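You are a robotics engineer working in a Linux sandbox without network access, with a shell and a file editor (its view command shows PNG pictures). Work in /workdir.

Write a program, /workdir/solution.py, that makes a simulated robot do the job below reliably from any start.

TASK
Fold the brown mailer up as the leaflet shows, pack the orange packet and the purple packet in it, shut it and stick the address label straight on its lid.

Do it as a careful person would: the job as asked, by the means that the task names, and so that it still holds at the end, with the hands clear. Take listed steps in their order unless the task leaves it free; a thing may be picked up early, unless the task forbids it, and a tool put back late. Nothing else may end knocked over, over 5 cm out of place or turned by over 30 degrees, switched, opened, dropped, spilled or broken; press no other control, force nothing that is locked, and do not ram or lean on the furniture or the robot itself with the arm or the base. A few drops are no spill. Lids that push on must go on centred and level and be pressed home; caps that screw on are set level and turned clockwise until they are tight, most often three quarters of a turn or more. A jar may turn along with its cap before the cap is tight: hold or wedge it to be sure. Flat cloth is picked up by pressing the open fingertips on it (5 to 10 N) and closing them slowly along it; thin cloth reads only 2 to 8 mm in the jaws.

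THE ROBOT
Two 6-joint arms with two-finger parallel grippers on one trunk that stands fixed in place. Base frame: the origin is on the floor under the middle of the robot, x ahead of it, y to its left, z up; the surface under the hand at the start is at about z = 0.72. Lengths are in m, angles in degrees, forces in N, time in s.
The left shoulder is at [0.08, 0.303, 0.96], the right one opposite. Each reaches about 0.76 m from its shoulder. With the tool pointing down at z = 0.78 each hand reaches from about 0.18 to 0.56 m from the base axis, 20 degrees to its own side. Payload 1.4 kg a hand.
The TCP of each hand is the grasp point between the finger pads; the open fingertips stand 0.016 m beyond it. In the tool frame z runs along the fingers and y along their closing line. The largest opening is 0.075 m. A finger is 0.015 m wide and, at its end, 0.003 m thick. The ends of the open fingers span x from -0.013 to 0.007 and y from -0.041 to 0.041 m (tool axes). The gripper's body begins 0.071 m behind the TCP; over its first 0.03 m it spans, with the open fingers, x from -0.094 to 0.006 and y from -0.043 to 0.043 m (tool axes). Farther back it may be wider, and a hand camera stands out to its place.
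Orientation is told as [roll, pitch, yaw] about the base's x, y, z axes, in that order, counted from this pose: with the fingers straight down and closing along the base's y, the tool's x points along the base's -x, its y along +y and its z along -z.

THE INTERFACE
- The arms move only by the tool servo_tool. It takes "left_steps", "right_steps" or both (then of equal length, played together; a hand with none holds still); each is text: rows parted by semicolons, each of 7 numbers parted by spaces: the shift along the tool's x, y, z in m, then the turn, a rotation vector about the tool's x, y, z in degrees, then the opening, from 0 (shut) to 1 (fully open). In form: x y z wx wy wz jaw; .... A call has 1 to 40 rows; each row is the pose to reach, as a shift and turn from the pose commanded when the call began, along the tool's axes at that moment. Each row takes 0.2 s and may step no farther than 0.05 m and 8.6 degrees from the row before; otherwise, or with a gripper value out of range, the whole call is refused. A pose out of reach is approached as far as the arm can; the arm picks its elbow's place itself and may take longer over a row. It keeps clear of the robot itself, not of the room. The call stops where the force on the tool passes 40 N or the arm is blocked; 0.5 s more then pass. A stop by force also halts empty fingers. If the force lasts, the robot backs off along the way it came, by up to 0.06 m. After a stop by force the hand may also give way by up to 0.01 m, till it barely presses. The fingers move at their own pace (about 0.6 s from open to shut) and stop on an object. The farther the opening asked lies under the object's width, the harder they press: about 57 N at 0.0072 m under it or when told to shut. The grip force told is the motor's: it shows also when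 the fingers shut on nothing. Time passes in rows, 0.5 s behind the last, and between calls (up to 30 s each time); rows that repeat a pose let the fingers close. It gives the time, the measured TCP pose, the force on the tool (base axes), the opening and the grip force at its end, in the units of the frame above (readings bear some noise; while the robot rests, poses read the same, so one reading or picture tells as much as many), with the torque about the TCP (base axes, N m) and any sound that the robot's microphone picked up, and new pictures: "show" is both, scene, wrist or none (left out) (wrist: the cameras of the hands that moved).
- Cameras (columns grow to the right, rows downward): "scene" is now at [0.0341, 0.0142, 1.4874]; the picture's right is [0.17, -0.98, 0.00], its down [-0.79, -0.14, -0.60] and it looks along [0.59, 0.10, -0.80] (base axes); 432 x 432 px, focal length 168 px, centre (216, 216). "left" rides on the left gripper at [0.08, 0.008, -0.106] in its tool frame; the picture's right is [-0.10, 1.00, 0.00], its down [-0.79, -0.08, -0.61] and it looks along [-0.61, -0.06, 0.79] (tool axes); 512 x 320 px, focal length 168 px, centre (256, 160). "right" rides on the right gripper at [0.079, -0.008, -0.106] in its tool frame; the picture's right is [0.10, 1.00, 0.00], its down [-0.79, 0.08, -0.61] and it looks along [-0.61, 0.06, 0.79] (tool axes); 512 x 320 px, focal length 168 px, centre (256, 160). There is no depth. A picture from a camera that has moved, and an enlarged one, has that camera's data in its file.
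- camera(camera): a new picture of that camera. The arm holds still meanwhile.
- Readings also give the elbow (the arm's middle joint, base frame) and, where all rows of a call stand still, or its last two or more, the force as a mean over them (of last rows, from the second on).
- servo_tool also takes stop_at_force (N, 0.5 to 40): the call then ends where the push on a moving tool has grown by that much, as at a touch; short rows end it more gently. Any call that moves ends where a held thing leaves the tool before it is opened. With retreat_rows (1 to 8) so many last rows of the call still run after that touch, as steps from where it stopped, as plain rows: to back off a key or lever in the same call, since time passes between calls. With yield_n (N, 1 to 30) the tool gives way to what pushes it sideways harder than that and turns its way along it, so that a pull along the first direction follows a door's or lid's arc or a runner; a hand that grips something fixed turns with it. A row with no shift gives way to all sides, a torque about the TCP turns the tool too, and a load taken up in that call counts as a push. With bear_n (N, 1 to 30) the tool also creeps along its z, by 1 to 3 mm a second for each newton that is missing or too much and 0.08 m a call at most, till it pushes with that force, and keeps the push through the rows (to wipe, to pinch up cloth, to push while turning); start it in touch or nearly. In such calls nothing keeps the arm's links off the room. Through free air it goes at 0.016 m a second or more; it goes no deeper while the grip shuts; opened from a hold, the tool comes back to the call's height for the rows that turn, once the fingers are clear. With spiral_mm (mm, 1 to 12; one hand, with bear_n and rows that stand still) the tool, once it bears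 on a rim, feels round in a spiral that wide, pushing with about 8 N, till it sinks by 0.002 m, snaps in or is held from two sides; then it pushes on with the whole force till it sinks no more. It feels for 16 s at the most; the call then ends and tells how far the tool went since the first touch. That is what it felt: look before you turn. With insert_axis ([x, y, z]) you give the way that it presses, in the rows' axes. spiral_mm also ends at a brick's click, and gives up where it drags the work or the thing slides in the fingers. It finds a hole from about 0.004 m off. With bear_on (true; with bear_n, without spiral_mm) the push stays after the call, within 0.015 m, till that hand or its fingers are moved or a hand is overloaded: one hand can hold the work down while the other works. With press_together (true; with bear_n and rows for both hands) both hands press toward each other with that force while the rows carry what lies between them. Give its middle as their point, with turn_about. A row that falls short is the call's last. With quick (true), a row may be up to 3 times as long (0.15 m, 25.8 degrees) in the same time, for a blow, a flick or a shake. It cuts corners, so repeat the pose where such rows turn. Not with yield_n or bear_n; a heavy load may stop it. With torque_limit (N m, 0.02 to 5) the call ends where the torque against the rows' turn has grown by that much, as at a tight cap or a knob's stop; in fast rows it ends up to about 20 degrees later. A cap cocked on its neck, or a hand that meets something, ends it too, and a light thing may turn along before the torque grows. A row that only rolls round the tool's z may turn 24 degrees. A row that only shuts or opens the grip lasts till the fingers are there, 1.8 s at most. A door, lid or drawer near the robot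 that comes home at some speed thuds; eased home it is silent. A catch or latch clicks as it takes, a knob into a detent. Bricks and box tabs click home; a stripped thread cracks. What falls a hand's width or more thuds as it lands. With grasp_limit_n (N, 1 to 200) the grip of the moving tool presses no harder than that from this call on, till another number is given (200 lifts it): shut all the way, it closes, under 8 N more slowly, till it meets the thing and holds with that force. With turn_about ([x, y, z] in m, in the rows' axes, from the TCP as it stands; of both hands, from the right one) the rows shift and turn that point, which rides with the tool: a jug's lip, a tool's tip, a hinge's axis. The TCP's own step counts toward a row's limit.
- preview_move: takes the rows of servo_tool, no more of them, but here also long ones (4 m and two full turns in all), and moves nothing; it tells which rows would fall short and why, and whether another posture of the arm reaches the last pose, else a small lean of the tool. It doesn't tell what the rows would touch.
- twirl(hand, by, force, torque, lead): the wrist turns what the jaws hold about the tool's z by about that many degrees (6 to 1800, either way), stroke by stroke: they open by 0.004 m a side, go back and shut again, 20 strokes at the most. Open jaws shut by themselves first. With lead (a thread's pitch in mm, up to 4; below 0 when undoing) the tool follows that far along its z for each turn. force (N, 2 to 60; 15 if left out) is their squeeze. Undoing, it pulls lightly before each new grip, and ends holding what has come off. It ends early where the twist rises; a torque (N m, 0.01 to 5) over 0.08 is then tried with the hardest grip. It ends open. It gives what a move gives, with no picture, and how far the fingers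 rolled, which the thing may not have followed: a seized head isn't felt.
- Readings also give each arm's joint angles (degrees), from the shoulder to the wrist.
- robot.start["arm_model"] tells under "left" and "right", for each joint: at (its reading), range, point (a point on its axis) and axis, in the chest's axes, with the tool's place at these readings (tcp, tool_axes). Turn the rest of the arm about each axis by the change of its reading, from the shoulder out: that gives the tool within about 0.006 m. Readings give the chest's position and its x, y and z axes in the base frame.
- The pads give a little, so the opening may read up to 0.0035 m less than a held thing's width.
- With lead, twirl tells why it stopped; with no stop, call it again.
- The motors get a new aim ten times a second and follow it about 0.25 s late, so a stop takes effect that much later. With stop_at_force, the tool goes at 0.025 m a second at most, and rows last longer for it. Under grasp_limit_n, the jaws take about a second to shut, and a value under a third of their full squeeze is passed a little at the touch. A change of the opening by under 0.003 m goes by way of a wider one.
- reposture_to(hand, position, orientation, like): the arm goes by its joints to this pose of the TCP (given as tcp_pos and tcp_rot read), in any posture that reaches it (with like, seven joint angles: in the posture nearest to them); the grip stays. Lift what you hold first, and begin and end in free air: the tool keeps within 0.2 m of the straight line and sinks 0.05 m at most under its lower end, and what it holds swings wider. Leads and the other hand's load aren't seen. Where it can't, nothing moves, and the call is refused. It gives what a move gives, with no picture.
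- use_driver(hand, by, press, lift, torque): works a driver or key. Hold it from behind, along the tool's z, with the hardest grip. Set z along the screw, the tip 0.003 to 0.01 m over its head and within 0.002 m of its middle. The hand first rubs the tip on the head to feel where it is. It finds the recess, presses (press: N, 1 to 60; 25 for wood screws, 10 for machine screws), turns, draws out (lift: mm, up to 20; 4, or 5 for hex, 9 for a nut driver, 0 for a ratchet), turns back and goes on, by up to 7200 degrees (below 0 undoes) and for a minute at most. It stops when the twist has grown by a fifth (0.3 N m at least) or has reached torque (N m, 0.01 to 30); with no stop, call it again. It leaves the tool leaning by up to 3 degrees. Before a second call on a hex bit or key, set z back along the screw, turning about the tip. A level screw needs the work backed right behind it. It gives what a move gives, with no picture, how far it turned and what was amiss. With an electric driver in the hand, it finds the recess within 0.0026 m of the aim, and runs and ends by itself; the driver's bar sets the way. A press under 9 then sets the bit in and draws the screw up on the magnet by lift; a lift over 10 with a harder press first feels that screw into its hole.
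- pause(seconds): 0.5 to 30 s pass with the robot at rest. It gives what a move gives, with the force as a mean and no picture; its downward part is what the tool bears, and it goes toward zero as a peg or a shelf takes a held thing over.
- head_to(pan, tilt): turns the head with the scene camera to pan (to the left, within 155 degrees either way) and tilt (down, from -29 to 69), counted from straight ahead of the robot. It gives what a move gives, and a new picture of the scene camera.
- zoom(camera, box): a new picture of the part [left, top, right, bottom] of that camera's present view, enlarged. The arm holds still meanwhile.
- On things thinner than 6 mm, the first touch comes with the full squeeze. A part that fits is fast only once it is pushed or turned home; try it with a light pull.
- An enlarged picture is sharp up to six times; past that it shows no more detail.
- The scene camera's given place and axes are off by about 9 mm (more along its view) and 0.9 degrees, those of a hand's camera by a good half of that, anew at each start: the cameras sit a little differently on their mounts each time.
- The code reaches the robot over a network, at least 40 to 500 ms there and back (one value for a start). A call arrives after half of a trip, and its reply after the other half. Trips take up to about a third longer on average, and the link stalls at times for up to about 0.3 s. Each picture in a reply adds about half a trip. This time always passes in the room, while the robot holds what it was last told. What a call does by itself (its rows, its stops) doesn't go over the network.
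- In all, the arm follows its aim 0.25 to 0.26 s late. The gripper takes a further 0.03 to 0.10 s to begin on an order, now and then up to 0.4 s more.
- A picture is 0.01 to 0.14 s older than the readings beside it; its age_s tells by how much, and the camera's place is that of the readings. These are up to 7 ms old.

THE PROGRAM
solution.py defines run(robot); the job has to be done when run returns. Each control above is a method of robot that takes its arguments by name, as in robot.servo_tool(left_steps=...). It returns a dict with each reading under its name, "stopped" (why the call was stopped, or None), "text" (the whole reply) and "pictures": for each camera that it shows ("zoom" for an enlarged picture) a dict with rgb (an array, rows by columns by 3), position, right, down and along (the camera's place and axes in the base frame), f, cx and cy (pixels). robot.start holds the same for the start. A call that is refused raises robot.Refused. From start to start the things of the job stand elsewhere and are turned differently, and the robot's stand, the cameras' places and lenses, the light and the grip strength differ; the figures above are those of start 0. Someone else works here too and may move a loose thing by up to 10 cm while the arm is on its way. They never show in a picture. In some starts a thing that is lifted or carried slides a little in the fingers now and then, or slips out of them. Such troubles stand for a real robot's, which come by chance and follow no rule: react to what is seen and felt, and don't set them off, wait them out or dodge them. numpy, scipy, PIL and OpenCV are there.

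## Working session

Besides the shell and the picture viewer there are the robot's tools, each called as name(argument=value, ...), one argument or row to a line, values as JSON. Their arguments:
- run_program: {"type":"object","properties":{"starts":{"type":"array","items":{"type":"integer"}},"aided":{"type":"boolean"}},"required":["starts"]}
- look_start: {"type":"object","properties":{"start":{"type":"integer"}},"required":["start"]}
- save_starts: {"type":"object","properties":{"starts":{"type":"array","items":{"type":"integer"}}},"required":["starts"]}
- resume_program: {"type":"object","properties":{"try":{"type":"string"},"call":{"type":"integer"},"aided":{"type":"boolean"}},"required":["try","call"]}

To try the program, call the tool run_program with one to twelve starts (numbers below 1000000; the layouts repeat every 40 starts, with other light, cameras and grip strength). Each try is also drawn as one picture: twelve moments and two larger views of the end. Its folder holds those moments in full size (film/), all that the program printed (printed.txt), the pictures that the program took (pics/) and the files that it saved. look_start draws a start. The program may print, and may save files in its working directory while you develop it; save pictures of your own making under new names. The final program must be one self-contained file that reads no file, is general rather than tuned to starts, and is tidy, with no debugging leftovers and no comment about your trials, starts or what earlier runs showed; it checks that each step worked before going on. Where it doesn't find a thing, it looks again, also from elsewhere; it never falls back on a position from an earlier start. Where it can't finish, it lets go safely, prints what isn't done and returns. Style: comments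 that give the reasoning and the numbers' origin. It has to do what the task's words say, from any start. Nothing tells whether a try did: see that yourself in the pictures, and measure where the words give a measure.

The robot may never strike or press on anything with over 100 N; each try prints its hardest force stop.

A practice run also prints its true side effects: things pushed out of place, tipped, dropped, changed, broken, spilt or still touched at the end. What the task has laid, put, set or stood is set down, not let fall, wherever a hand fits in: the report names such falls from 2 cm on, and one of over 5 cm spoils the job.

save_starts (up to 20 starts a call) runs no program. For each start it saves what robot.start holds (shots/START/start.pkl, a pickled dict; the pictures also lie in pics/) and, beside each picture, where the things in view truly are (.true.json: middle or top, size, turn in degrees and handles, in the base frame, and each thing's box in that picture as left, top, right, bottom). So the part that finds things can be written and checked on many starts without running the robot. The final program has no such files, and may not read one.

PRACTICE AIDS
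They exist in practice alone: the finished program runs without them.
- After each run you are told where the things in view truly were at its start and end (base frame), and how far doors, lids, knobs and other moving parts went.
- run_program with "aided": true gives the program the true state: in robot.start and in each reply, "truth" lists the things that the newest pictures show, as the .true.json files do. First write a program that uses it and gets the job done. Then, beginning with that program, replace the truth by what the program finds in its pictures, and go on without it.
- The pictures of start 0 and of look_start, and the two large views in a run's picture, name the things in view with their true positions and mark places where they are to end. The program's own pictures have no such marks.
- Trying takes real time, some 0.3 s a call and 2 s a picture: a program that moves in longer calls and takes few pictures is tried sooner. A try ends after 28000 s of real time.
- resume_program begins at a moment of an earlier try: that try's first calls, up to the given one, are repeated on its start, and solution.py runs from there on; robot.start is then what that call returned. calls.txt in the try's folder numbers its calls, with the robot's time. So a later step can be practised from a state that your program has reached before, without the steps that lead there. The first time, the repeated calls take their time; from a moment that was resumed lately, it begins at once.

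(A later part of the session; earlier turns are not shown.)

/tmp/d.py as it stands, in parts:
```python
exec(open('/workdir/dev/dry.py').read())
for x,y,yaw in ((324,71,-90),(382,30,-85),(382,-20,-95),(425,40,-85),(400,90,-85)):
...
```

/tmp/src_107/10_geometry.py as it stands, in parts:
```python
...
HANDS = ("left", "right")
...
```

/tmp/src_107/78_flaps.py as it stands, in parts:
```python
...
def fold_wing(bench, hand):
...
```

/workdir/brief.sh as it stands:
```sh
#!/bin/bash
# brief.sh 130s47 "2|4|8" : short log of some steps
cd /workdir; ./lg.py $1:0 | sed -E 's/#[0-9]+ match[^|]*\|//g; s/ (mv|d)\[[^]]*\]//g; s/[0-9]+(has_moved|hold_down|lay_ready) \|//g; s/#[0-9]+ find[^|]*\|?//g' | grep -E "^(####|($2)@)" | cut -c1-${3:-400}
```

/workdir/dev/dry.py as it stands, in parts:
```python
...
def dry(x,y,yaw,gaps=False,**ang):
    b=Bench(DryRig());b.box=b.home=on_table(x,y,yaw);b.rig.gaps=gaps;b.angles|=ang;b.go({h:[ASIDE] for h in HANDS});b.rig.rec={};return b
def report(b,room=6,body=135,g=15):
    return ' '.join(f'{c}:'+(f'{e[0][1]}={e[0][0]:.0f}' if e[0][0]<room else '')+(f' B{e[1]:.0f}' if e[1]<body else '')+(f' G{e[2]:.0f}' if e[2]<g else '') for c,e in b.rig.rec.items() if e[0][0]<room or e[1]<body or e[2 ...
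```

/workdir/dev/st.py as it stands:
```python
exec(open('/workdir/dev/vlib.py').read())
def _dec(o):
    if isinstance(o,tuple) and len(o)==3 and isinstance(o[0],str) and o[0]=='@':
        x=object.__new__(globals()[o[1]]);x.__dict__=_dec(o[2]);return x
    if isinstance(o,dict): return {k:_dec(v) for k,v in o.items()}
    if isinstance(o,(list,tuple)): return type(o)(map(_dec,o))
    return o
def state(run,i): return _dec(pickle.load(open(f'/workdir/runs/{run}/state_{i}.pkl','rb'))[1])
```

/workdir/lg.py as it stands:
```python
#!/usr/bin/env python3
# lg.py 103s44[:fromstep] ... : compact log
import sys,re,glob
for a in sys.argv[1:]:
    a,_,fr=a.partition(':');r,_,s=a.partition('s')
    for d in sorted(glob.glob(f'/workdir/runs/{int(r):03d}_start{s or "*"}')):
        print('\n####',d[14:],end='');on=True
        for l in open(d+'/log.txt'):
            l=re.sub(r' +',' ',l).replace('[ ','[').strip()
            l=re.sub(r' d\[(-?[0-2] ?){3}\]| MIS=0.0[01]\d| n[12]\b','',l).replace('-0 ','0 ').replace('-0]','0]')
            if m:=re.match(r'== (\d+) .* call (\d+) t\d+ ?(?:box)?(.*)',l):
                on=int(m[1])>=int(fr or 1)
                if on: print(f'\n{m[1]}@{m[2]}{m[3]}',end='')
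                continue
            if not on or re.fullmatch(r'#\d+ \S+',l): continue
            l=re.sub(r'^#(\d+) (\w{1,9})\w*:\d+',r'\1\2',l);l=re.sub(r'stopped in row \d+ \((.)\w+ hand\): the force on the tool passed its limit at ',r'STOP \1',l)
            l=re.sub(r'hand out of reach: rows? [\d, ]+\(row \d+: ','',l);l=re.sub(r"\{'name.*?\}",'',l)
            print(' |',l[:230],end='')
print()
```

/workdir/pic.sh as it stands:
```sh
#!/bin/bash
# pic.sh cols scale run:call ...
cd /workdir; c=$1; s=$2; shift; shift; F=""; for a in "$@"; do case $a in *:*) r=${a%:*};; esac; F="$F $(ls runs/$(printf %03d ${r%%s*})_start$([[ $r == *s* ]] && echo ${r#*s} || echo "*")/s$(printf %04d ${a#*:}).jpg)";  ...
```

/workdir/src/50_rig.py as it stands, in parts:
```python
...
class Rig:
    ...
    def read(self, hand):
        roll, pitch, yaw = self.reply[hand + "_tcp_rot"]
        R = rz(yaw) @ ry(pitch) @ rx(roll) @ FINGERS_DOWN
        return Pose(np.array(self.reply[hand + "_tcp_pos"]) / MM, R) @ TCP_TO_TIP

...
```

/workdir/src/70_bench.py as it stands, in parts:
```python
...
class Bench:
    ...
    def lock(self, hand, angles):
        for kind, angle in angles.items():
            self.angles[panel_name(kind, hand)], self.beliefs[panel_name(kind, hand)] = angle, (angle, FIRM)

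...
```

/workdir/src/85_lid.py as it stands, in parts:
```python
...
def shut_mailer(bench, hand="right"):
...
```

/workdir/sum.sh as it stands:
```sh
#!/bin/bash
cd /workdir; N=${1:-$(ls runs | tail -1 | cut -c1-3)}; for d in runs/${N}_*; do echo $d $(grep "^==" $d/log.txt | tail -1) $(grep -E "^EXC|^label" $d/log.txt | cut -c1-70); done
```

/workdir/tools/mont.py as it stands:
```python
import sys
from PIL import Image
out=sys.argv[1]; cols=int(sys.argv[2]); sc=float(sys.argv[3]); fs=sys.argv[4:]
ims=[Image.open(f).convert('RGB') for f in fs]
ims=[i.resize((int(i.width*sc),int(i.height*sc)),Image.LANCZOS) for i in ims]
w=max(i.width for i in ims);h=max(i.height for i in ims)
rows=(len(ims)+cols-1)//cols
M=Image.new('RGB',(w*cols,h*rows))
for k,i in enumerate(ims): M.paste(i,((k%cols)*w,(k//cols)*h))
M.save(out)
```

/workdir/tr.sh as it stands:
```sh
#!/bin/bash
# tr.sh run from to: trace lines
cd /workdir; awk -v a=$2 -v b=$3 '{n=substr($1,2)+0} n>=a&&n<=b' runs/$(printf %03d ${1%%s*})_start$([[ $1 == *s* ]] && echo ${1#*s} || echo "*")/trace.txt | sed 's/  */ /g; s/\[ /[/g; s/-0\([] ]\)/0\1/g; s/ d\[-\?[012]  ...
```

```bash
cd /workdir && ./sum.sh; ./lg.py 134s84:17 | cut -c1-1500; ./brief.sh 134s99 "1|2|3|4" 1500; cat src/72_walls.py
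```

```text
runs/134_start100 == 19 END call 482 t1180 box [403 -23] -64 label [19.8 5.3] -0.0 {'name': 'address label', 'centre': [0.42, -0.0
runs/134_start102 == 19 END call 514 t1124 box [400 -22] -67 label [19. 3.9] -1.0 {'name': 'address label', 'centre': [0.409, -0.
runs/134_start103 == 19 END call 543 t1212 box [393 -17] -68 label [19.2 1.6] -0.0 {'name': 'address label', 'centre': [0.407, -0.
runs/134_start104 == 19 END call 526 t1294 box [400 -21] -65 label [19.8 -1.9] -1.0 {'name': 'address label', 'centre': [0.412, -0.
runs/134_start105 == 19 END call 632 t1291 box [399 -16] -65 label [19.3 -0.9] -1.0 {'name': 'address label', 'centre': [0.401, -0.
runs/134_start107 == 19 END call 504 t1209 box [400 -22] -67 label [18. -0.5] -1.0 {'name': 'address label', 'centre': [0.401, -0.
runs/134_start108 == 19 END call 474 t998 box [395 -20] -67 label [19. 3.9] -0.0 {'name': 'address label', 'centre': [0.413, -0.
runs/134_start84 == 17 shut the lid call 404 t940 box [382 21] -87 EXC Failed('the lid does not stay shut') ['shut_mailer:for _ in attemp
runs/134_start91 == 19 END call 521 t1233 box [398 -21] -69 label [21. 1.2] -1.0 {'name': 'address label', 'centre': [0.418, -0.
runs/134_start96 == 19 END call 513 t1118 box [401 -19] -64 label [18.3 1.7] 1.0 {'name': 'address label', 'centre': [0.423, -0.0
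runs/134_start98 == 19 END call 546 t1232 box [394 -21] -70 label [18.4 1.1] 0.0 {'name': 'address label', 'centre': [0.404, -0.0
runs/134_start99 == 4 raise the back wall call 230 t372 box [399 120] -86 EXC Failed('the back wall does not stay up') ['raise_back_wall:for att

#### 134_start84
17@404 [382 21] -87 | ! 413 crease_lid:10 right the arm would meet the robot's body; short by 0.004 m and 0.0 degrees) | 418shut_mail d[9 11 -7] MIS=0.039 B=92. Lid=27. Tk=38 | 419has_moved mv[-7 -12 7] | 442shut_mail d[1 -18 0] Tk=55 | 443has_moved mv[-1 19 0] | SABOTAGE | 459shut_mail d[2 5 1] Lid=52. Tk=50 | 460has_moved mv[-2 -4 -1] | 483shut_mail d[-3 -1 2] Lid=46. Tk=69 | 484has_moved mv[4 1 -2] | 507shut_mail d[8 13 -1] Lid=52. Tk=62 | 508has_moved mv[-7 -12 1] | 535shut_mail d[8 8 1] | 536has_moved mv[-7 -7 -1] | 562shut_mail d[3 1 -3] | 563has_moved mv[-2 -1 3] | EXC Failed('the lid does not stay shut') ['shut_mailer:for _ in attempts(6, "the lid does not s', 'attempts:raise Failed(complaint)']
#### 134_start99
1@34 [519 86] 123 |      153lay_ready
2@155 [398 113] -86 | 162raise_fro F=15/12 | 172raise_fro F=23. | 180raise_fro F=29. | 190raise_fro F=45. | 202raise_fro F=87. Lfe=-14. Rfe=-14. | 213square_up
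3@213 [403 117] -86 | ! 224 break_back_crease:18 STOP l46 N | ! 225 break_back_crease:18 STOP l47 N | 230break_bac B=16
4@230 [399 120] -86 | EXC Failed('the back wall does not stay up') ['raise_back_wall:for attempt in attempts(8, "the back wal', 'attempts:raise Failed(complaint)']
# ------------------------------------------------------ front and back walls
# Card springs back: a crease keeps only a share of the bend that it was given. It is not
# springy at the end, though, and stays wherever it is left within 20 degrees under that set.

KEPT = 0.6                          # the share of its bend that a crease keeps...
SETTING_S = 8                       # ...after it has been held bent for this long
OVERBEND = 88 / KEPT
OTHER = {"left": "right", "right": "left"}


def hold_down(bench, hand, pose, opening=0.0, way=None, is_held=False, force=14):
    """Pin the mailer to the table with this hand alone. Unless the other hand has it in its jaws
    meanwhile, look before that whether it is still there, and afterwards where it has slid to."""
    way = [(point, opening) for point in (ASIDE, *(way or [pose.shifted(85 * Z)]), pose.shifted(9 * Z))]
    for holder in HANDS:
        bench.let_go(holder)
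    for _ in () if is_held else attempts(4, "the mailer does not lie still"):
        square_up(bench, 15)
        bench.go({hand: way[:2]})
        if not bench.has_moved():
            break
        bench.rig.move(**{hand: bench.rig.aim(hand).shifted(60 * Z)})
    bench.go({hand: way[1:]})
    # The tips bear first, so that leaning on does not drag the mailer.
    bench.go({hand: [(pose.shifted(-2 * Z), opening, -push * Z) for push in (0, force)]}, 5)
    bench.ways_out[hand] = way[-2::-1]
    if not is_held:
        bench.look()


def hold_floor(bench, hand):
    """Let this hand take over the holding, unless it holds the mailer already."""
    if hand not in bench.ways_out or not is_at(bench.box, bench.home, 18):
        hold_down(bench, hand, Pose((22, 13, CARD), stance(182, 34, -15)))


def pinch_up(bench, hand, tilt, lean):
    """Lift the flat front wall with one hand: one finger pins the floor behind the crease, the
    other closes on the wall's edge 65 mm away, and the hand rocks back on the first finger from
    `tilt` to `lean`. Returns the tilt that suits the next pinch."""
    def rocked(angle, width):
        return placed((50, -42, CARD), stance(180, 8, angle), (0, -width / 2, 0))

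    press, span, wide = (0, 0, -14), 65, 74
    start, end = rocked(tilt, wide), rocked(lean / 2, span)
    bench.go({hand: [(start.shifted(z * Z), wide) for z in (30, 8)]})
    bench.go({hand: [(start.shifted(-2 * Z), wide), (start.shifted(-2 * Z), wide, press)]}, 5)
    bench.go({hand: [(rocked(tilt, span), span - 20, press)]}, rest=3, grasp_limit_n=14)
    width = bench.rig.width(hand)
    # If the jaws shut too far, either the pinning finger bore too lightly or the other passed over the edge.
    amiss = (width < span - 3) * (1 if bench.tip(hand).p[1] - width / 2 < -103 else -1.5)
    bench.go({hand: [(rocked(a, span - a / 10), span - 20, press) for a in np.linspace(tilt, lean, 6)[1:]]})
    bench.go({hand: [(end, span - 20, press), (end, wide), (end, wide), (rocked(lean / 3, wide).shifted(10 * Z), wide)]})
    bench.go({hand: [(start.shifted((60, 0, 60)), wide)]}, grasp_limit_n=200)
    return tilt + amiss


def press_over(bench, hand, on_wall, side, most):
    """Press the back (`side` 1) or front (-1) wall on to the angle `most`, which the tips' place tells.
    Its ears meet the flat side panels at 135 degrees and have to bend back, which takes 10 to 20 N."""
    force, outward = 3.0, 0.0
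    while force < 22:
        _, y, z = bench.tip(hand).p
        angle = atan2(z - CARD / 2, side * y - 52.5) + 2
        if angle > most - 0.5:
            break
        normal, along = np.array([(0, -side * sin(angle), cos(angle)), (0, side * cos(angle), sin(angle))])
        # The tips creep along the card under any slanting push, so the push is steered against that.
        outward += 0.1 * (on_wall(angle).p - bench.tip(hand).p) @ along
        force += np.clip((most - angle) / 4, 1.2, 2.5)
        bench.go({hand: [(on_wall(angle + 3), 0, force * normal + outward * along)]}, 8, rest=3)
    bench.rig.wait(SETTING_S)


def on_front_wall(angle):
    """The fingers' side against the wall's edge, or, once it leans in, their tips on its face."""
    depth = np.interp(angle, (35, 60, 105, 150), (18, 20, 13, 10))
    wall, axes = folded("front", {"front": angle}), stance(180, 28, np.interp(angle, (105, 150), (0, -8)))
    if angle < 102:
        return placed(wall @ (40, -107.2, 0), axes, flank(-1, depth))
    return placed(wall @ (40, depth - 107.2, 0), axes, flank(-1, 0) + (angle > 135) * front_edge(0))


def draw_front_wall_up(bench, hand, rest):
    """Low down, the wall's edge only rises by friction, with a finger that pushes hard on it. This
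    is done beside the thumb notch, nearly in line with the holding hand, or the mailer would turn."""
    def on_edge(angle, clear=0.0):
        edge = folded("front", {"front": angle}) @ (24, -107.2 - clear, 0)
        return placed(edge, stance(180, 20, lean), flank(-1, min(depth + max(angle - 45, 0) / 2.5, 20)))

    # The finger leans under the edge as far as the robot's chest lets it.
    lean, depth = np.interp(bench.box.p[0], (312, 370), (6, -11)), min(54.7 * sin(rest) - 4, 16)
    for _ in range(5):
        bench.go({hand: [on_edge(rest, 10).shifted(50 * Z)]})
        bench.rig.get_in_step(hand)
        bench.go({hand: [on_edge(rest, 10).shifted(z * Z) for z in (12, 6, 0)]})
        if bench.rig.arms[hand].in_step:
            break
        lean += 4
    bench.go({hand: [on_edge(rest)] + [(on_edge(a), 0, np.interp(a, (30, 88), (9, 5)) * Y)
                                       for a in (rest, *np.linspace(rest, 88, 8))]}, 7, rest=10)
    bench.go({hand: [on_edge(70), on_edge(45, 8), on_edge(45, 8).shifted(45 * Z), ASIDE]}, 20)


def push_front_wall(bench, hand, rest, most):
    start = on_front_wall(rest).shifted(-12 * Y)
    bench.go({hand: [start.shifted(50 * Z), start]})
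    bench.go({hand: [(on_front_wall(a), 0, 3.5 * np.array((0, sin(max(a, 80)), cos(max(a, 80)))))
                     for a in np.arange(140, rest, -14)[::-1]]}, 8)
    press_over(bench, hand, on_front_wall, -1, most)
    end = on_front_wall(70)
    bench.go({hand: [on_front_wall(120), on_front_wall(95), end, end.shifted(50 * Z), ASIDE]}, 20)


def raise_front_wall(bench):
    hand, most, tilt, enough = nearer_hand(bench.home.p[1]), OVERBEND, -3, 14
    for attempt in attempts(16, "the front wall does not stay up"):
        rest = bench.angles["front"]
        if rest > 84.5 - (most - OVERBEND) / 5:
            break
        if rest < enough:
            bench.let_go(OTHER[hand])
            square_up(bench, 22)
            tilt, enough = pinch_up(bench, hand, tilt, 33 if attempt else 26), 14
            bench.look(hand, {"front": 15})
            continue
        if OTHER[hand] not in bench.ways_out or not is_at(bench.box, bench.home, 24):
            hold_down(bench, OTHER[hand], Pose((46, 48, CARD), stance(180, 40, -1)), 64)
        if rest < 36:
            draw_front_wall_up(bench, hand, rest)
            bench.look(hand, {"front": 48})
            # If the finger has missed the edge, another pinch has to lift it higher.
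            enough = 23
        else:
            push_front_wall(bench, hand, rest, most)
            most += np.clip((87 - bench.look(hand, {"front": 89})["front"]) / KEPT, 0, 5)
    bench.let_go(OTHER[hand])
    square_up(bench, 9)


def on_wing_edge(angle, depth, clear=0.0, sag=0.0):
    """The fingers at the wing's far edge, by which the lid and the back wall are lifted as one."""
    wing = folded("wing", {"back": angle, "lid": sag})
    axes = stance(*blend(angle, {8: (70, -5, -30), 22: (75, 0, -42), 32: (78, 5, -42), 55: (80, 10, -30), 100: (85, 12, -5)}))
    if angle > 90:
        return placed(wing @ (86, 198 - depth, -clear), axes, front_edge(0))
    return placed(wing @ (86, 198 + clear, 0), axes, front_edge(depth))


def swing_back_wall(bench, hand, rest):
    bench.go({hand: [on_wing_edge(rest + 12, 0, 20).shifted(60 * X), on_wing_edge(rest, 0, 15),
                     on_wing_edge(rest, 30, 12), on_wing_edge(rest, 30)]}, 15)
    bench.go({hand: [(on_wing_edge(a, np.interp(a, (rest, 90), (30, 22)), sag=7), 0, -1.5 * Y)
                     for a in np.linspace(rest, 140, 10)]}, 8)
    bench.rig.wait(SETTING_S)
    bench.go({hand: [*(on_wing_edge(a, 22) for a in (125, 110, 95, 80, 70)), on_wing_edge(70, 0).shifted(70 * X)]})


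def on_back_wall(angle, force=0.0):
    axes = stance(*blend(angle, {65: (90, 48, 15), 90: (90, 45, 8), 130: (90, 25, -5)}))
    pose = placed(folded("back", {"back": angle}) @ (55, 97, 0), axes, front_edge(0))
    return pose, 0, force * np.array((0, -sin(angle), cos(angle)))


def push_back_wall(bench, hand, rest, most):
    behind = on_back_wall(min(rest, 82) - 12)[0]
    way = [Pose((165, 40, 115), stance(100, 30, -10)), Pose(behind.p + (90, 16, 22), stance(90, 35, -5)),
           Pose(behind.p + (40, 12, 12), stance(90, 45, 5)), behind]
    bench.go({hand: way})
    bench.go({hand: [on_back_wall(a, 3) for a in np.arange(136, rest, -14)[::-1]]}, 8)
    press_over(bench, hand, lambda angle: on_back_wall(angle)[0], 1, most)
    bench.go({hand: [on_back_wall(a) for a in np.arange(most - 20, 80, -20)] + way[::-1] + [ASIDE]}, 15)


def hold_flat_side(bench, hand, is_held=False):
    """The lid will swing over all of the floor, so the mailer is held from beside it, with fingers
    wide apart, or it would turn about them. The hand's camera passes over the lid's wing."""
    if hand not in bench.ways_out or not is_at(bench.box, bench.home, 30):
        hold_down(bench, hand, hand_at((160, -7, CARD), 17, 21, 17), 72, is_held=is_held, force=17)


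def break_back_crease(bench):
    """No finger gets under the flat lid. So the back wall is pinned, and the floor is lifted
    by the front wall instead; once the floor is down again, the lid stands off the table."""
    def gripping(lift, depth=25):
        front = bench.angles["front"] - min(lift / 3, 18)
        wall = crease("back", lift).inverse() @ folded("front", {"front": front})
        return Pose(wall @ (50, depth - 107.2, CARD / 2), wall.R @ rx(90) @ stance(180, 29, 0))

    hand = nearer_hand(bench.home.p[1])
    for _ in attempts(3, "the back wall does not lift"):
        hold_down(bench, OTHER[hand], Pose((48, 76, CARD), stance(180, 32, -4)))
        bench.go({hand: [(gripping(0, depth), 36) for depth in (-25, 25)]})
        bench.go({hand: [gripping(0)]}, rest=3)
        bench.go({hand: [(gripping(a), 0, 3 * np.array((0, sin(a), cos(a)))) for a in range(8, 49, 8)]}, 12, rest=22)
        bench.go({hand: [gripping(a) for a in (38, 28)]}, 15)
        bench.let_go(OTHER[hand])
        # The work so far has pushed the mailer away, maybe with its flap against something.
        bench.box = bench.box.shifted(np.clip(bench.home.p[0] - bench.box.p[0], -25, -3) * X)
        bench.go({hand: [gripping(a) for a in (24, 10, 0)]}, 12)
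        # The lid outweighs the floor, which has to be held before it is let go.
        hold_flat_side(bench, OTHER[hand], is_held=True)
        bench.go({hand: [(gripping(0, depth), 30) for depth in (25, 25, -25)] + [ASIDE]})
        if bench.look(hand, {"back": 28})["back"] > 14:
            break


def raise_back_wall(bench):
    hand, most, rest = nearer_hand(bench.home.p[1]), OVERBEND, bench.angles["back"]
    for attempt in attempts(8, "the back wall does not stay up"):
        if rest > 87 - attempt:
            break
        hold_flat_side(bench, OTHER[hand])
        if rest < 62:
            swing_back_wall(bench, hand, rest)
            rest = bench.look(hand, {"back": 78})["back"]
        else:
            push_back_wall(bench, hand, rest, most)
            rest = bench.look(hand, {"back": 89})["back"]
            most += np.clip((88 - rest) / KEPT, 0, 4)
    bench.let_go(OTHER[hand])
```

```bash
cd /workdir && ./tr.sh 134s84 406 420; ./tr.sh 134s84 484 535; echo; ./tr.sh 134s99 214 244; ./pic.sh 4 0.9 134s99:213 230 236 134s84:484 507 508 535 536
```

```text
#407 fence_in:4 |l [21 63 35] e[0 -1 0] F[-1 5 -2] w70.9
#408 fence_in:4 |l [22 63 22] e[-18 -1 29] F[2 -2 19] w69.9
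#410 crease_lid:7 H18 |r [-2 62 178] e[-2 -1 2] F[-2 5 2] w39.9
#411 crease_lid:8 tilt1 H19 |r [-1 63 176] e[-1 -1 0] F[1 -5 -1] w2.1
#412 crease_lid:9 tilt1 Lid=5 Tk=71 H18 |r [2 39 162] e[-5 3 16] F[0 0 5] w2.1
#413 crease_lid:10 d[2 -3 0] B=91 Lid=55 Tk=16 H19 |r [1 -46 118] e[0 0 0] F[1 -2 9] w2.1
#414 crease_lid:11 d[3 -4 0] tilt5 Lid=36 Tk=40 H17 |r [0 -9 147] e[-2 4 2] F[1 -4 2] w2.1
#415 crease_lid:12 d[9 11 -7] Lid=30 H18 |r [0 -55 147] e[0 -1 -17] F[-2 1 -4] w24.2
#416 shut_mailer:13 d[9 11 -7] Lid=27 Rt=82 H18 |r [162 -34 195] e[2 1 -10] F[1 -5 -2] w23.9
#420 fold_tuck:9 H18 |r [-16 -63 167] e[1 -2 0] F[3 -8 -1]
#485 shut_lid:12 H17 |r [-18 -27 122] e[-1 1 1] F[0 -1 3] w65.7
#486 shut_lid:15 Lid=61 Tk=74 H18 |r [-15 -23 91] e[-1 -4 0] F[-1 0 0] w60.9
#487 shut_lid:15 Lid=68 H18 |r [-12 -25 86] e[0 -9 -2] F[-5 4 0] w53.2
#488 shut_lid:15 tilt2 Tk=75 H17 |r [-14 -23 88] e[3 -10 -4] F[2 -4 -3] w53.2
#489 shut_lid:15 tilt2 H17 |r [-16 -21 92] e[4 -10 -3] F[-3 2 -1] w53.2
#490 shut_lid:15 Lid=72 Tk=80 H17 |r [-11 -26 82] e[0 -14 -5] F[-3 3 -1] w46.5
#491 shut_lid:15 d[0 -3 0] tilt1 Tk=82 H17 |r [-14 -22 85] e[3 -17 -8] F[1 -3 0] w46.5
#492 shut_lid:15 d[2 -4 2] tilt3 Tk=86 H16 |r [-16 -19 88] e[3 -17 -8] F[2 -7 0] w47.2
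#493 shut_lid:15 d[-1 -6 -1] Lid=76 Tk=81 H17 |r [-12 -24 75] e[-2 -9 -2] F[-2 -1 3] w46.6
#494 shut_lid:15 d[0 -6 0] H17 |r [-13 -23 77] e[2 -11 -5] F[1 -5 0] w46.6
#495 shut_lid:15 d[2 -6 1] tilt1 H16 |r [-16 -22 78] e[3 -12 -6] F[2 -6 -1] w46.6
#496 shut_lid:15 d[1 -6 0] Lid=78 Tk=78 H17 |r [-10 -29 66] e[0 -5 -1] F[-1 0 4] w46.3
#497 shut_lid:15 d[3 -6 0] tilt1 H16 |r [-13 -28 69] e[3 -8 -4] F[-2 1 0] w46.3
#498 shut_lid:15 d[6 -5 1] tilt1 Tk=80 H16 |r [-17 -27 71] e[2 -10 -5] F[-1 -1 1] w46.8
#499 shut_lid:15 d[6 -6 0] Lid=81 Tk=70 H17 |r [-15 -29 63] e[-6 -2 4] F[2 -5 2] w46.1
#500 shut_lid:17 d[4 -3 0] Tk=65 H16 |r [-14 -35 62] e[-5 8 4] F[0 1 3] w62.5
#501 shut_lid:17 d[4 -2 0] Lid=83 Tk=61 H17 |r [-15 -40 62] e[-5 12 5] F[2 -3 3] w72.5
#502 shut_lid:17 d[4 -1 0] Lid=85 Tk=50 H17 |r [-15 -42 60] e[-7 18 8] F[2 -2 9] w72.5
#503 shut_lid:17 d[4 -1 0] Tk=40 H17 |r [-14 -44 57] e[-15 23 13] F[1 1 14] w72.5
#505 shut_lid:19 d[8 13 -1] Lid=53 Tk=54 H17 |r [-16 -53 121] e[1 1 -2] F[0 -1 -3] w72.4
#506 shut_mailer:22 d[8 13 -1] H16 |r [159 -33 205] e[-1 2 0] F[0 1 -1] w72.4
#509 shut_lid:12 H17 |r [-17 -32 114] e[0 -1 1] F[1 -1 2] w72.4
#510 shut_lid:15 d[0 -9 0] Lid=67 Tk=64 H17 |r [-16 -22 80] e[-1 -1 1] F[-2 2 3] w63.4
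#511 shut_lid:15 d[0 -9 0] H16 |r [-16 -22 79] e[0 2 0] F[-2 1 2] w63.7
#512 shut_lid:15 d[0 -8 0] H16 |r [-17 -24 80] e[1 4 0] F[2 -2 0] w63.7
#513 shut_lid:15 d[0 -16 -1] Tk=67 H17 |r [-12 -20 80] e[0 -3 -2] F[0 0 0] w54.7
#514 shut_lid:15 d[1 -16 0] H16 |r [-15 -20 83] e[2 -2 -3] F[-4 6 -2] w54.7
#515 shut_lid:15 d[1 -15 1] Lid=65 H17 |r [-17 -21 84] e[2 -2 -3] F[1 -1 -2] w54.7
#516 shut_lid:15 d[1 -15 1] Lid=71 Tk=70 H17 |r [-11 -18 83] e[0 -7 -3] F[-4 4 -1] w45.9
#517 shut_lid:15 d[3 -15 1] tilt1 H18 |r [-15 -17 86] e[2 -6 -4] F[2 -5 0] w45.9
#518 shut_lid:15 d[5 -15 2] tilt1 H17 |r [-17 -17 88] e[2 -6 -4] F[0 -2 -2] w45.9
#519 shut_lid:15 d[5 -15 2] Lid=74 H16 |r [-12 -20 78] e[-2 -4 0] F[-2 1 2] w45.9
#520 shut_lid:15 d[5 -15 2] H17 |r [-14 -21 77] e[1 -4 -2] F[0 0 3] w45.9
#521 shut_lid:15 d[5 -15 2] H18 |r [-16 -21 78] e[2 -5 -4] F[-1 1 -1] w45.9
#522 shut_lid:15 d[5 -15 2] H17 |r [-12 -26 69] e[-3 -2 1] F[-1 2 4] w45.9
#523 shut_lid:15 d[5 -15 2] H18 |r [-14 -26 70] e[0 -4 -1] F[-3 3 -1] w45.9
#524 shut_lid:15 d[5 -15 2] H17 |r [-17 -26 71] e[0 -5 -2] F[0 0 -1] w45.9
#525 shut_lid:15 d[5 -15 2] Lid=81 Tk=65 H17 |r [-14 -25 64] e[-5 2 4] F[2 -4 2] w45.9
#526 shut_lid:15 d[5 -14 2] H16 |r [-15 -26 64] e[-3 4 3] F[1 0 2] w45.8
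#527 shut_lid:15 d[5 -14 1] H16 |r [-16 -27 64] e[-1 5 3] F[3 -2 2] w45.8
#528 shut_lid:17 d[3 -9 1] H17 |r [-13 -36 64] e[-4 7 5] F[2 -3 2] w62.3
#529 shut_lid:17 d[3 -10 1] Lid=84 Tk=57 H16 |r [-14 -40 61] e[-5 13 5] F[-2 3 4] w72.5
#530 shut_lid:17 d[3 -10 1] Tk=49 H17 |r [-14 -42 60] e[-6 19 8] F[2 -1 8] w72.5
#531 shut_lid:17 d[3 -10 1] Lid=86 Tk=35 H16 |r [-13 -43 57] e[-14 24 13] F[2 -1 15] w72.2
#533 shut_lid:19 d[8 8 1] Lid=53 Tk=52 H17 |r [-17 -52 120] e[0 1 -3] F[-1 2 -4] w72.1
#534 shut_mailer:22 d[8 8 1] H17 |r [160 -34 204] e[0 1 -1] F[0 2 -1] w72.1

#214 break_back_crease:10 |r [47 78 88] e[-1 2 0] F[6 -10 0]
#216 break_back_crease:10 |r [49 76 13] e[1 0 1] F[2 -4 3]
#217 break_back_crease:10 |r [50 71 -1] e[-21 18 26] F[1 -1 24]
#219 break_back_crease:11 |l [50 -54 31] e[0 0 0] F[1 -2 4] w36.0 H24
#220 break_back_crease:12 |l [50 -54 31] e[0 0 0] F[-1 -1 3] w2.7 H23
#221 break_back_crease:13 d[1 -12 1] tilt38 F=81 B=38 Ro=4 |l [50 -5 108] e[2 -8 1] F[-1 -8 0] w1.9 H23
#222 break_back_crease:14 d[1 -3 1] tilt18 F=88 B=18 |l [49 -34 80] e[-1 -1 0] F[-1 7 -2] w1.9 H24
#223 break_back_crease:15 d[1 -4 1] tilt18 Ro=1 |r [170 -36 119] e[0 -1 -1] F[-4 6 -1]
#225 break_back_crease:18 d[1 -4 0] B=16 |l [49 -53 48] e[0 0 0] F[-1 4 6] w1.9
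#226 hold_flat_side:4 d[1 -4 0] |r [159 -6 12] e[-1 1 0] F[-1 -1 2] w71.8
#227 hold_flat_side:4 d[1 -4 0] |r [160 -10 -2] e[-23 4 23] F[2 1 22] w71.7
#228 break_back_crease:21 d[1 -4 0] |l [172 -38 119] e[2 -3 -1] F[-2 -5 0] H23
#231 swing_back_wall:1 |l [88 218 21] e[-1 3 1] F[-2 7 -3] H22
#233 swing_back_wall:3 |l [89 -49 76] e[1 -1 0] F[-1 4 -1] H22
#235 swing_back_wall:6 |l [158 109 137] e[1 0 -3] F[0 0 -3] H23
#237 swing_back_wall:1 |l [89 219 17] e[0 3 0] F[-2 8 -3] H22
#239 swing_back_wall:3 |l [88 -49 75] e[1 -1 0] F[-1 4 -1] H22
#241 swing_back_wall:6 |l [157 111 137] e[0 2 -2] F[0 -2 -3] H23
#243 swing_back_wall:1 |l [88 218 19] e[-1 2 2] F[-2 9 -4] H22
```

View /tmp/m.png

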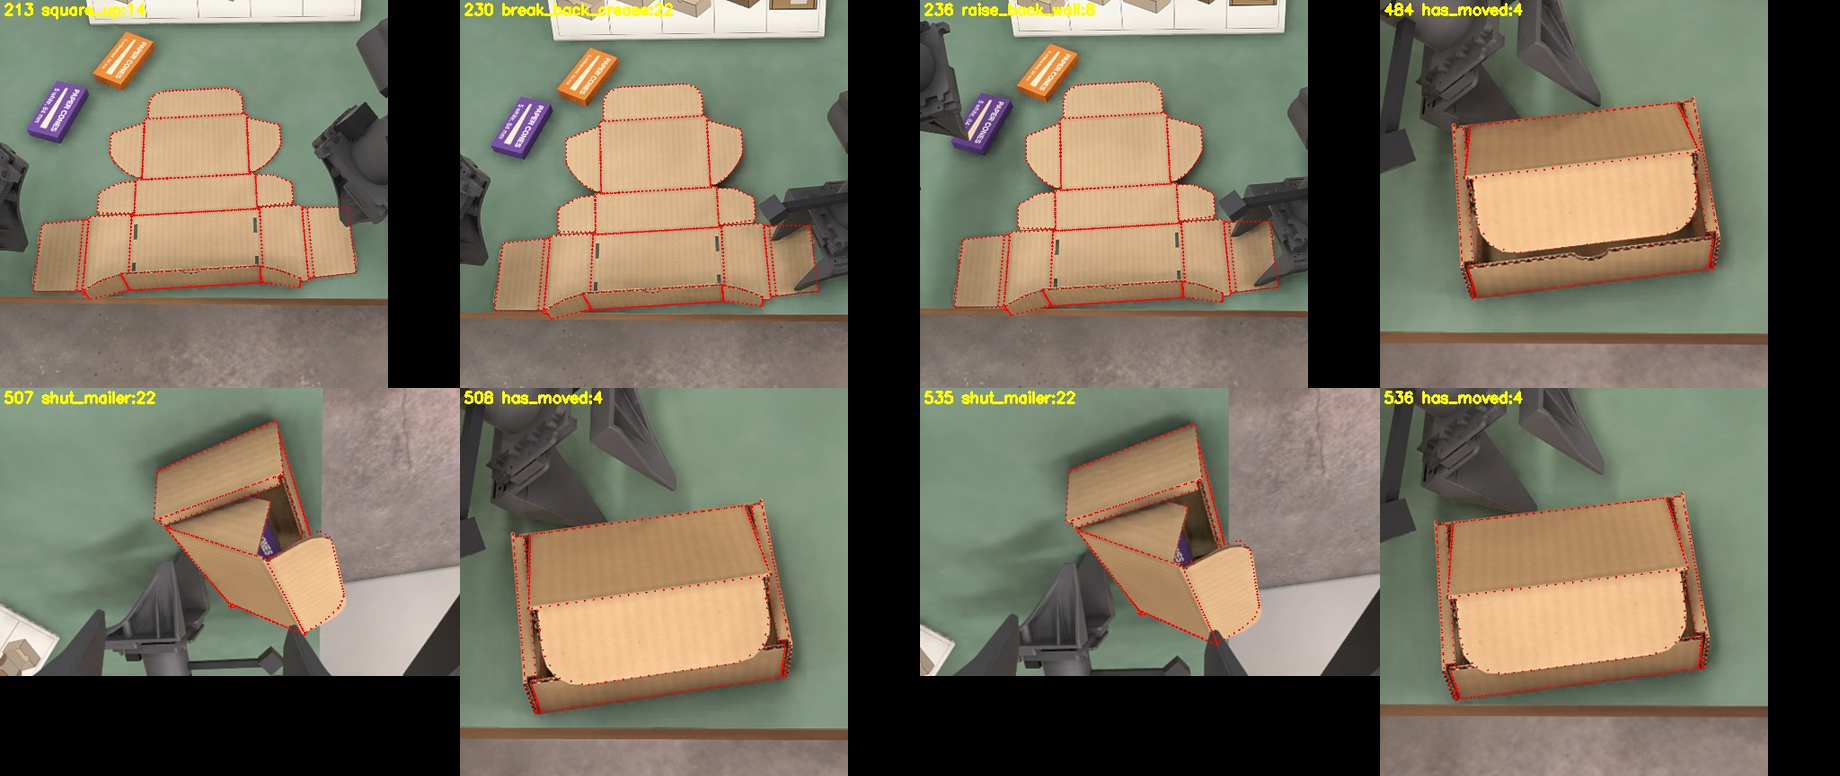

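```bash
cd /workdir && for d in runs/13[034]_*; do grep -E "break_back_crease:2[0-9].* B=|raise_back_wall.* B=" $d/log.txt | grep -o " B=[0-9./]*" | tr -d '\n'; echo -n " | "; done; echo; cat /tmp/d.py; cat > /tmp/d2.py <<'E'
exec(open('/workdir/dev/dry.py').read())
for x in (380,392,405,420):
  for y in (0,60):
    b=dry(x,y,-92,front=88,back=88)
    for h in HANDS: b.lock(h,{"outer":90,"top":82,"inner":98})
    for h in HANDS: fold_wing(b,h)
    shut_mailer(b)
    print(x,y,report(b,8,150))
E
python3 /tmp/d2.py
```

```text
 B=22 B=80 B=86 |  B=22 B=81 B=85 |  B=22 B=81 B=88 |  B=23 B=81 B=86 |  B=23 B=80 B=86 |  B=21 B=20. B=81 B=89 |  |  B=22 B=81 B=88 |  B=22 B=81 B=85 |  B=21 B=81 B=88 |  B=22 B=80 B=88 |  B=23 B=81 B=89 |  B=23 B=80 B=89 |  B=23 B=81 B=87 |  B=22 B=81 B=85 |  B=22 B=81 B=87 |  B=23 B=81 |  B=21 B=81 B=88 |  B=23 B=81 B=86 |  B=22 B=81 B=87 |  B=22 B=81 B=87 |  B=23 B=81 B=86 |  B=23 B=81 B=87 |  B=23 B=80 B=88 |  B=22 B=80 B=86 |  B=22 B=81 B=88 |  B=21 B=81 B=89 |  B=24 B=25. B=80 B=84 |  B=23 B=81 B=87 |  B=22 B=81 B=89 |  B=22 B=81 B=87 |  B=22 B=81 B=87 |  B=23 B=81 B=88 |  B=16 | 
exec(open('/workdir/dev/dry.py').read())
for x,y,yaw in ((324,71,-90),(382,30,-85),(382,-20,-95),(425,40,-85),(400,90,-85)):
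    b=dry(x,y,yaw,True,front=88);b.table=state("115_start57",2).table;break_back_crease(b);raise_back_wall(b);print(x,y,report(b,g=25))
for x,y in ():
    b=dry(x,y,-90,True,front=88,back=88)
    for h in HANDS: hold_floor(b,OTHER[h]);lift_inner_wall(b,h);carry_side_up(b,h)
    print(x,y,report(b))
380 0 crease_lid:r3=1 B120 measure: B120
380 60 crease_lid: B120 measure: B120
392 0 crease_lid:r3=2 B132 measure: B132
392 60 crease_lid: B132 measure: B132
405 0 crease_lid:r3=2 B145 measure: B145
405 60 crease_lid: B145 measure: B145
420 0 crease_lid:r3=3
420 60 fence_in:l2=3 crease_lid:r2=7 shut_mailer:l2=3
```

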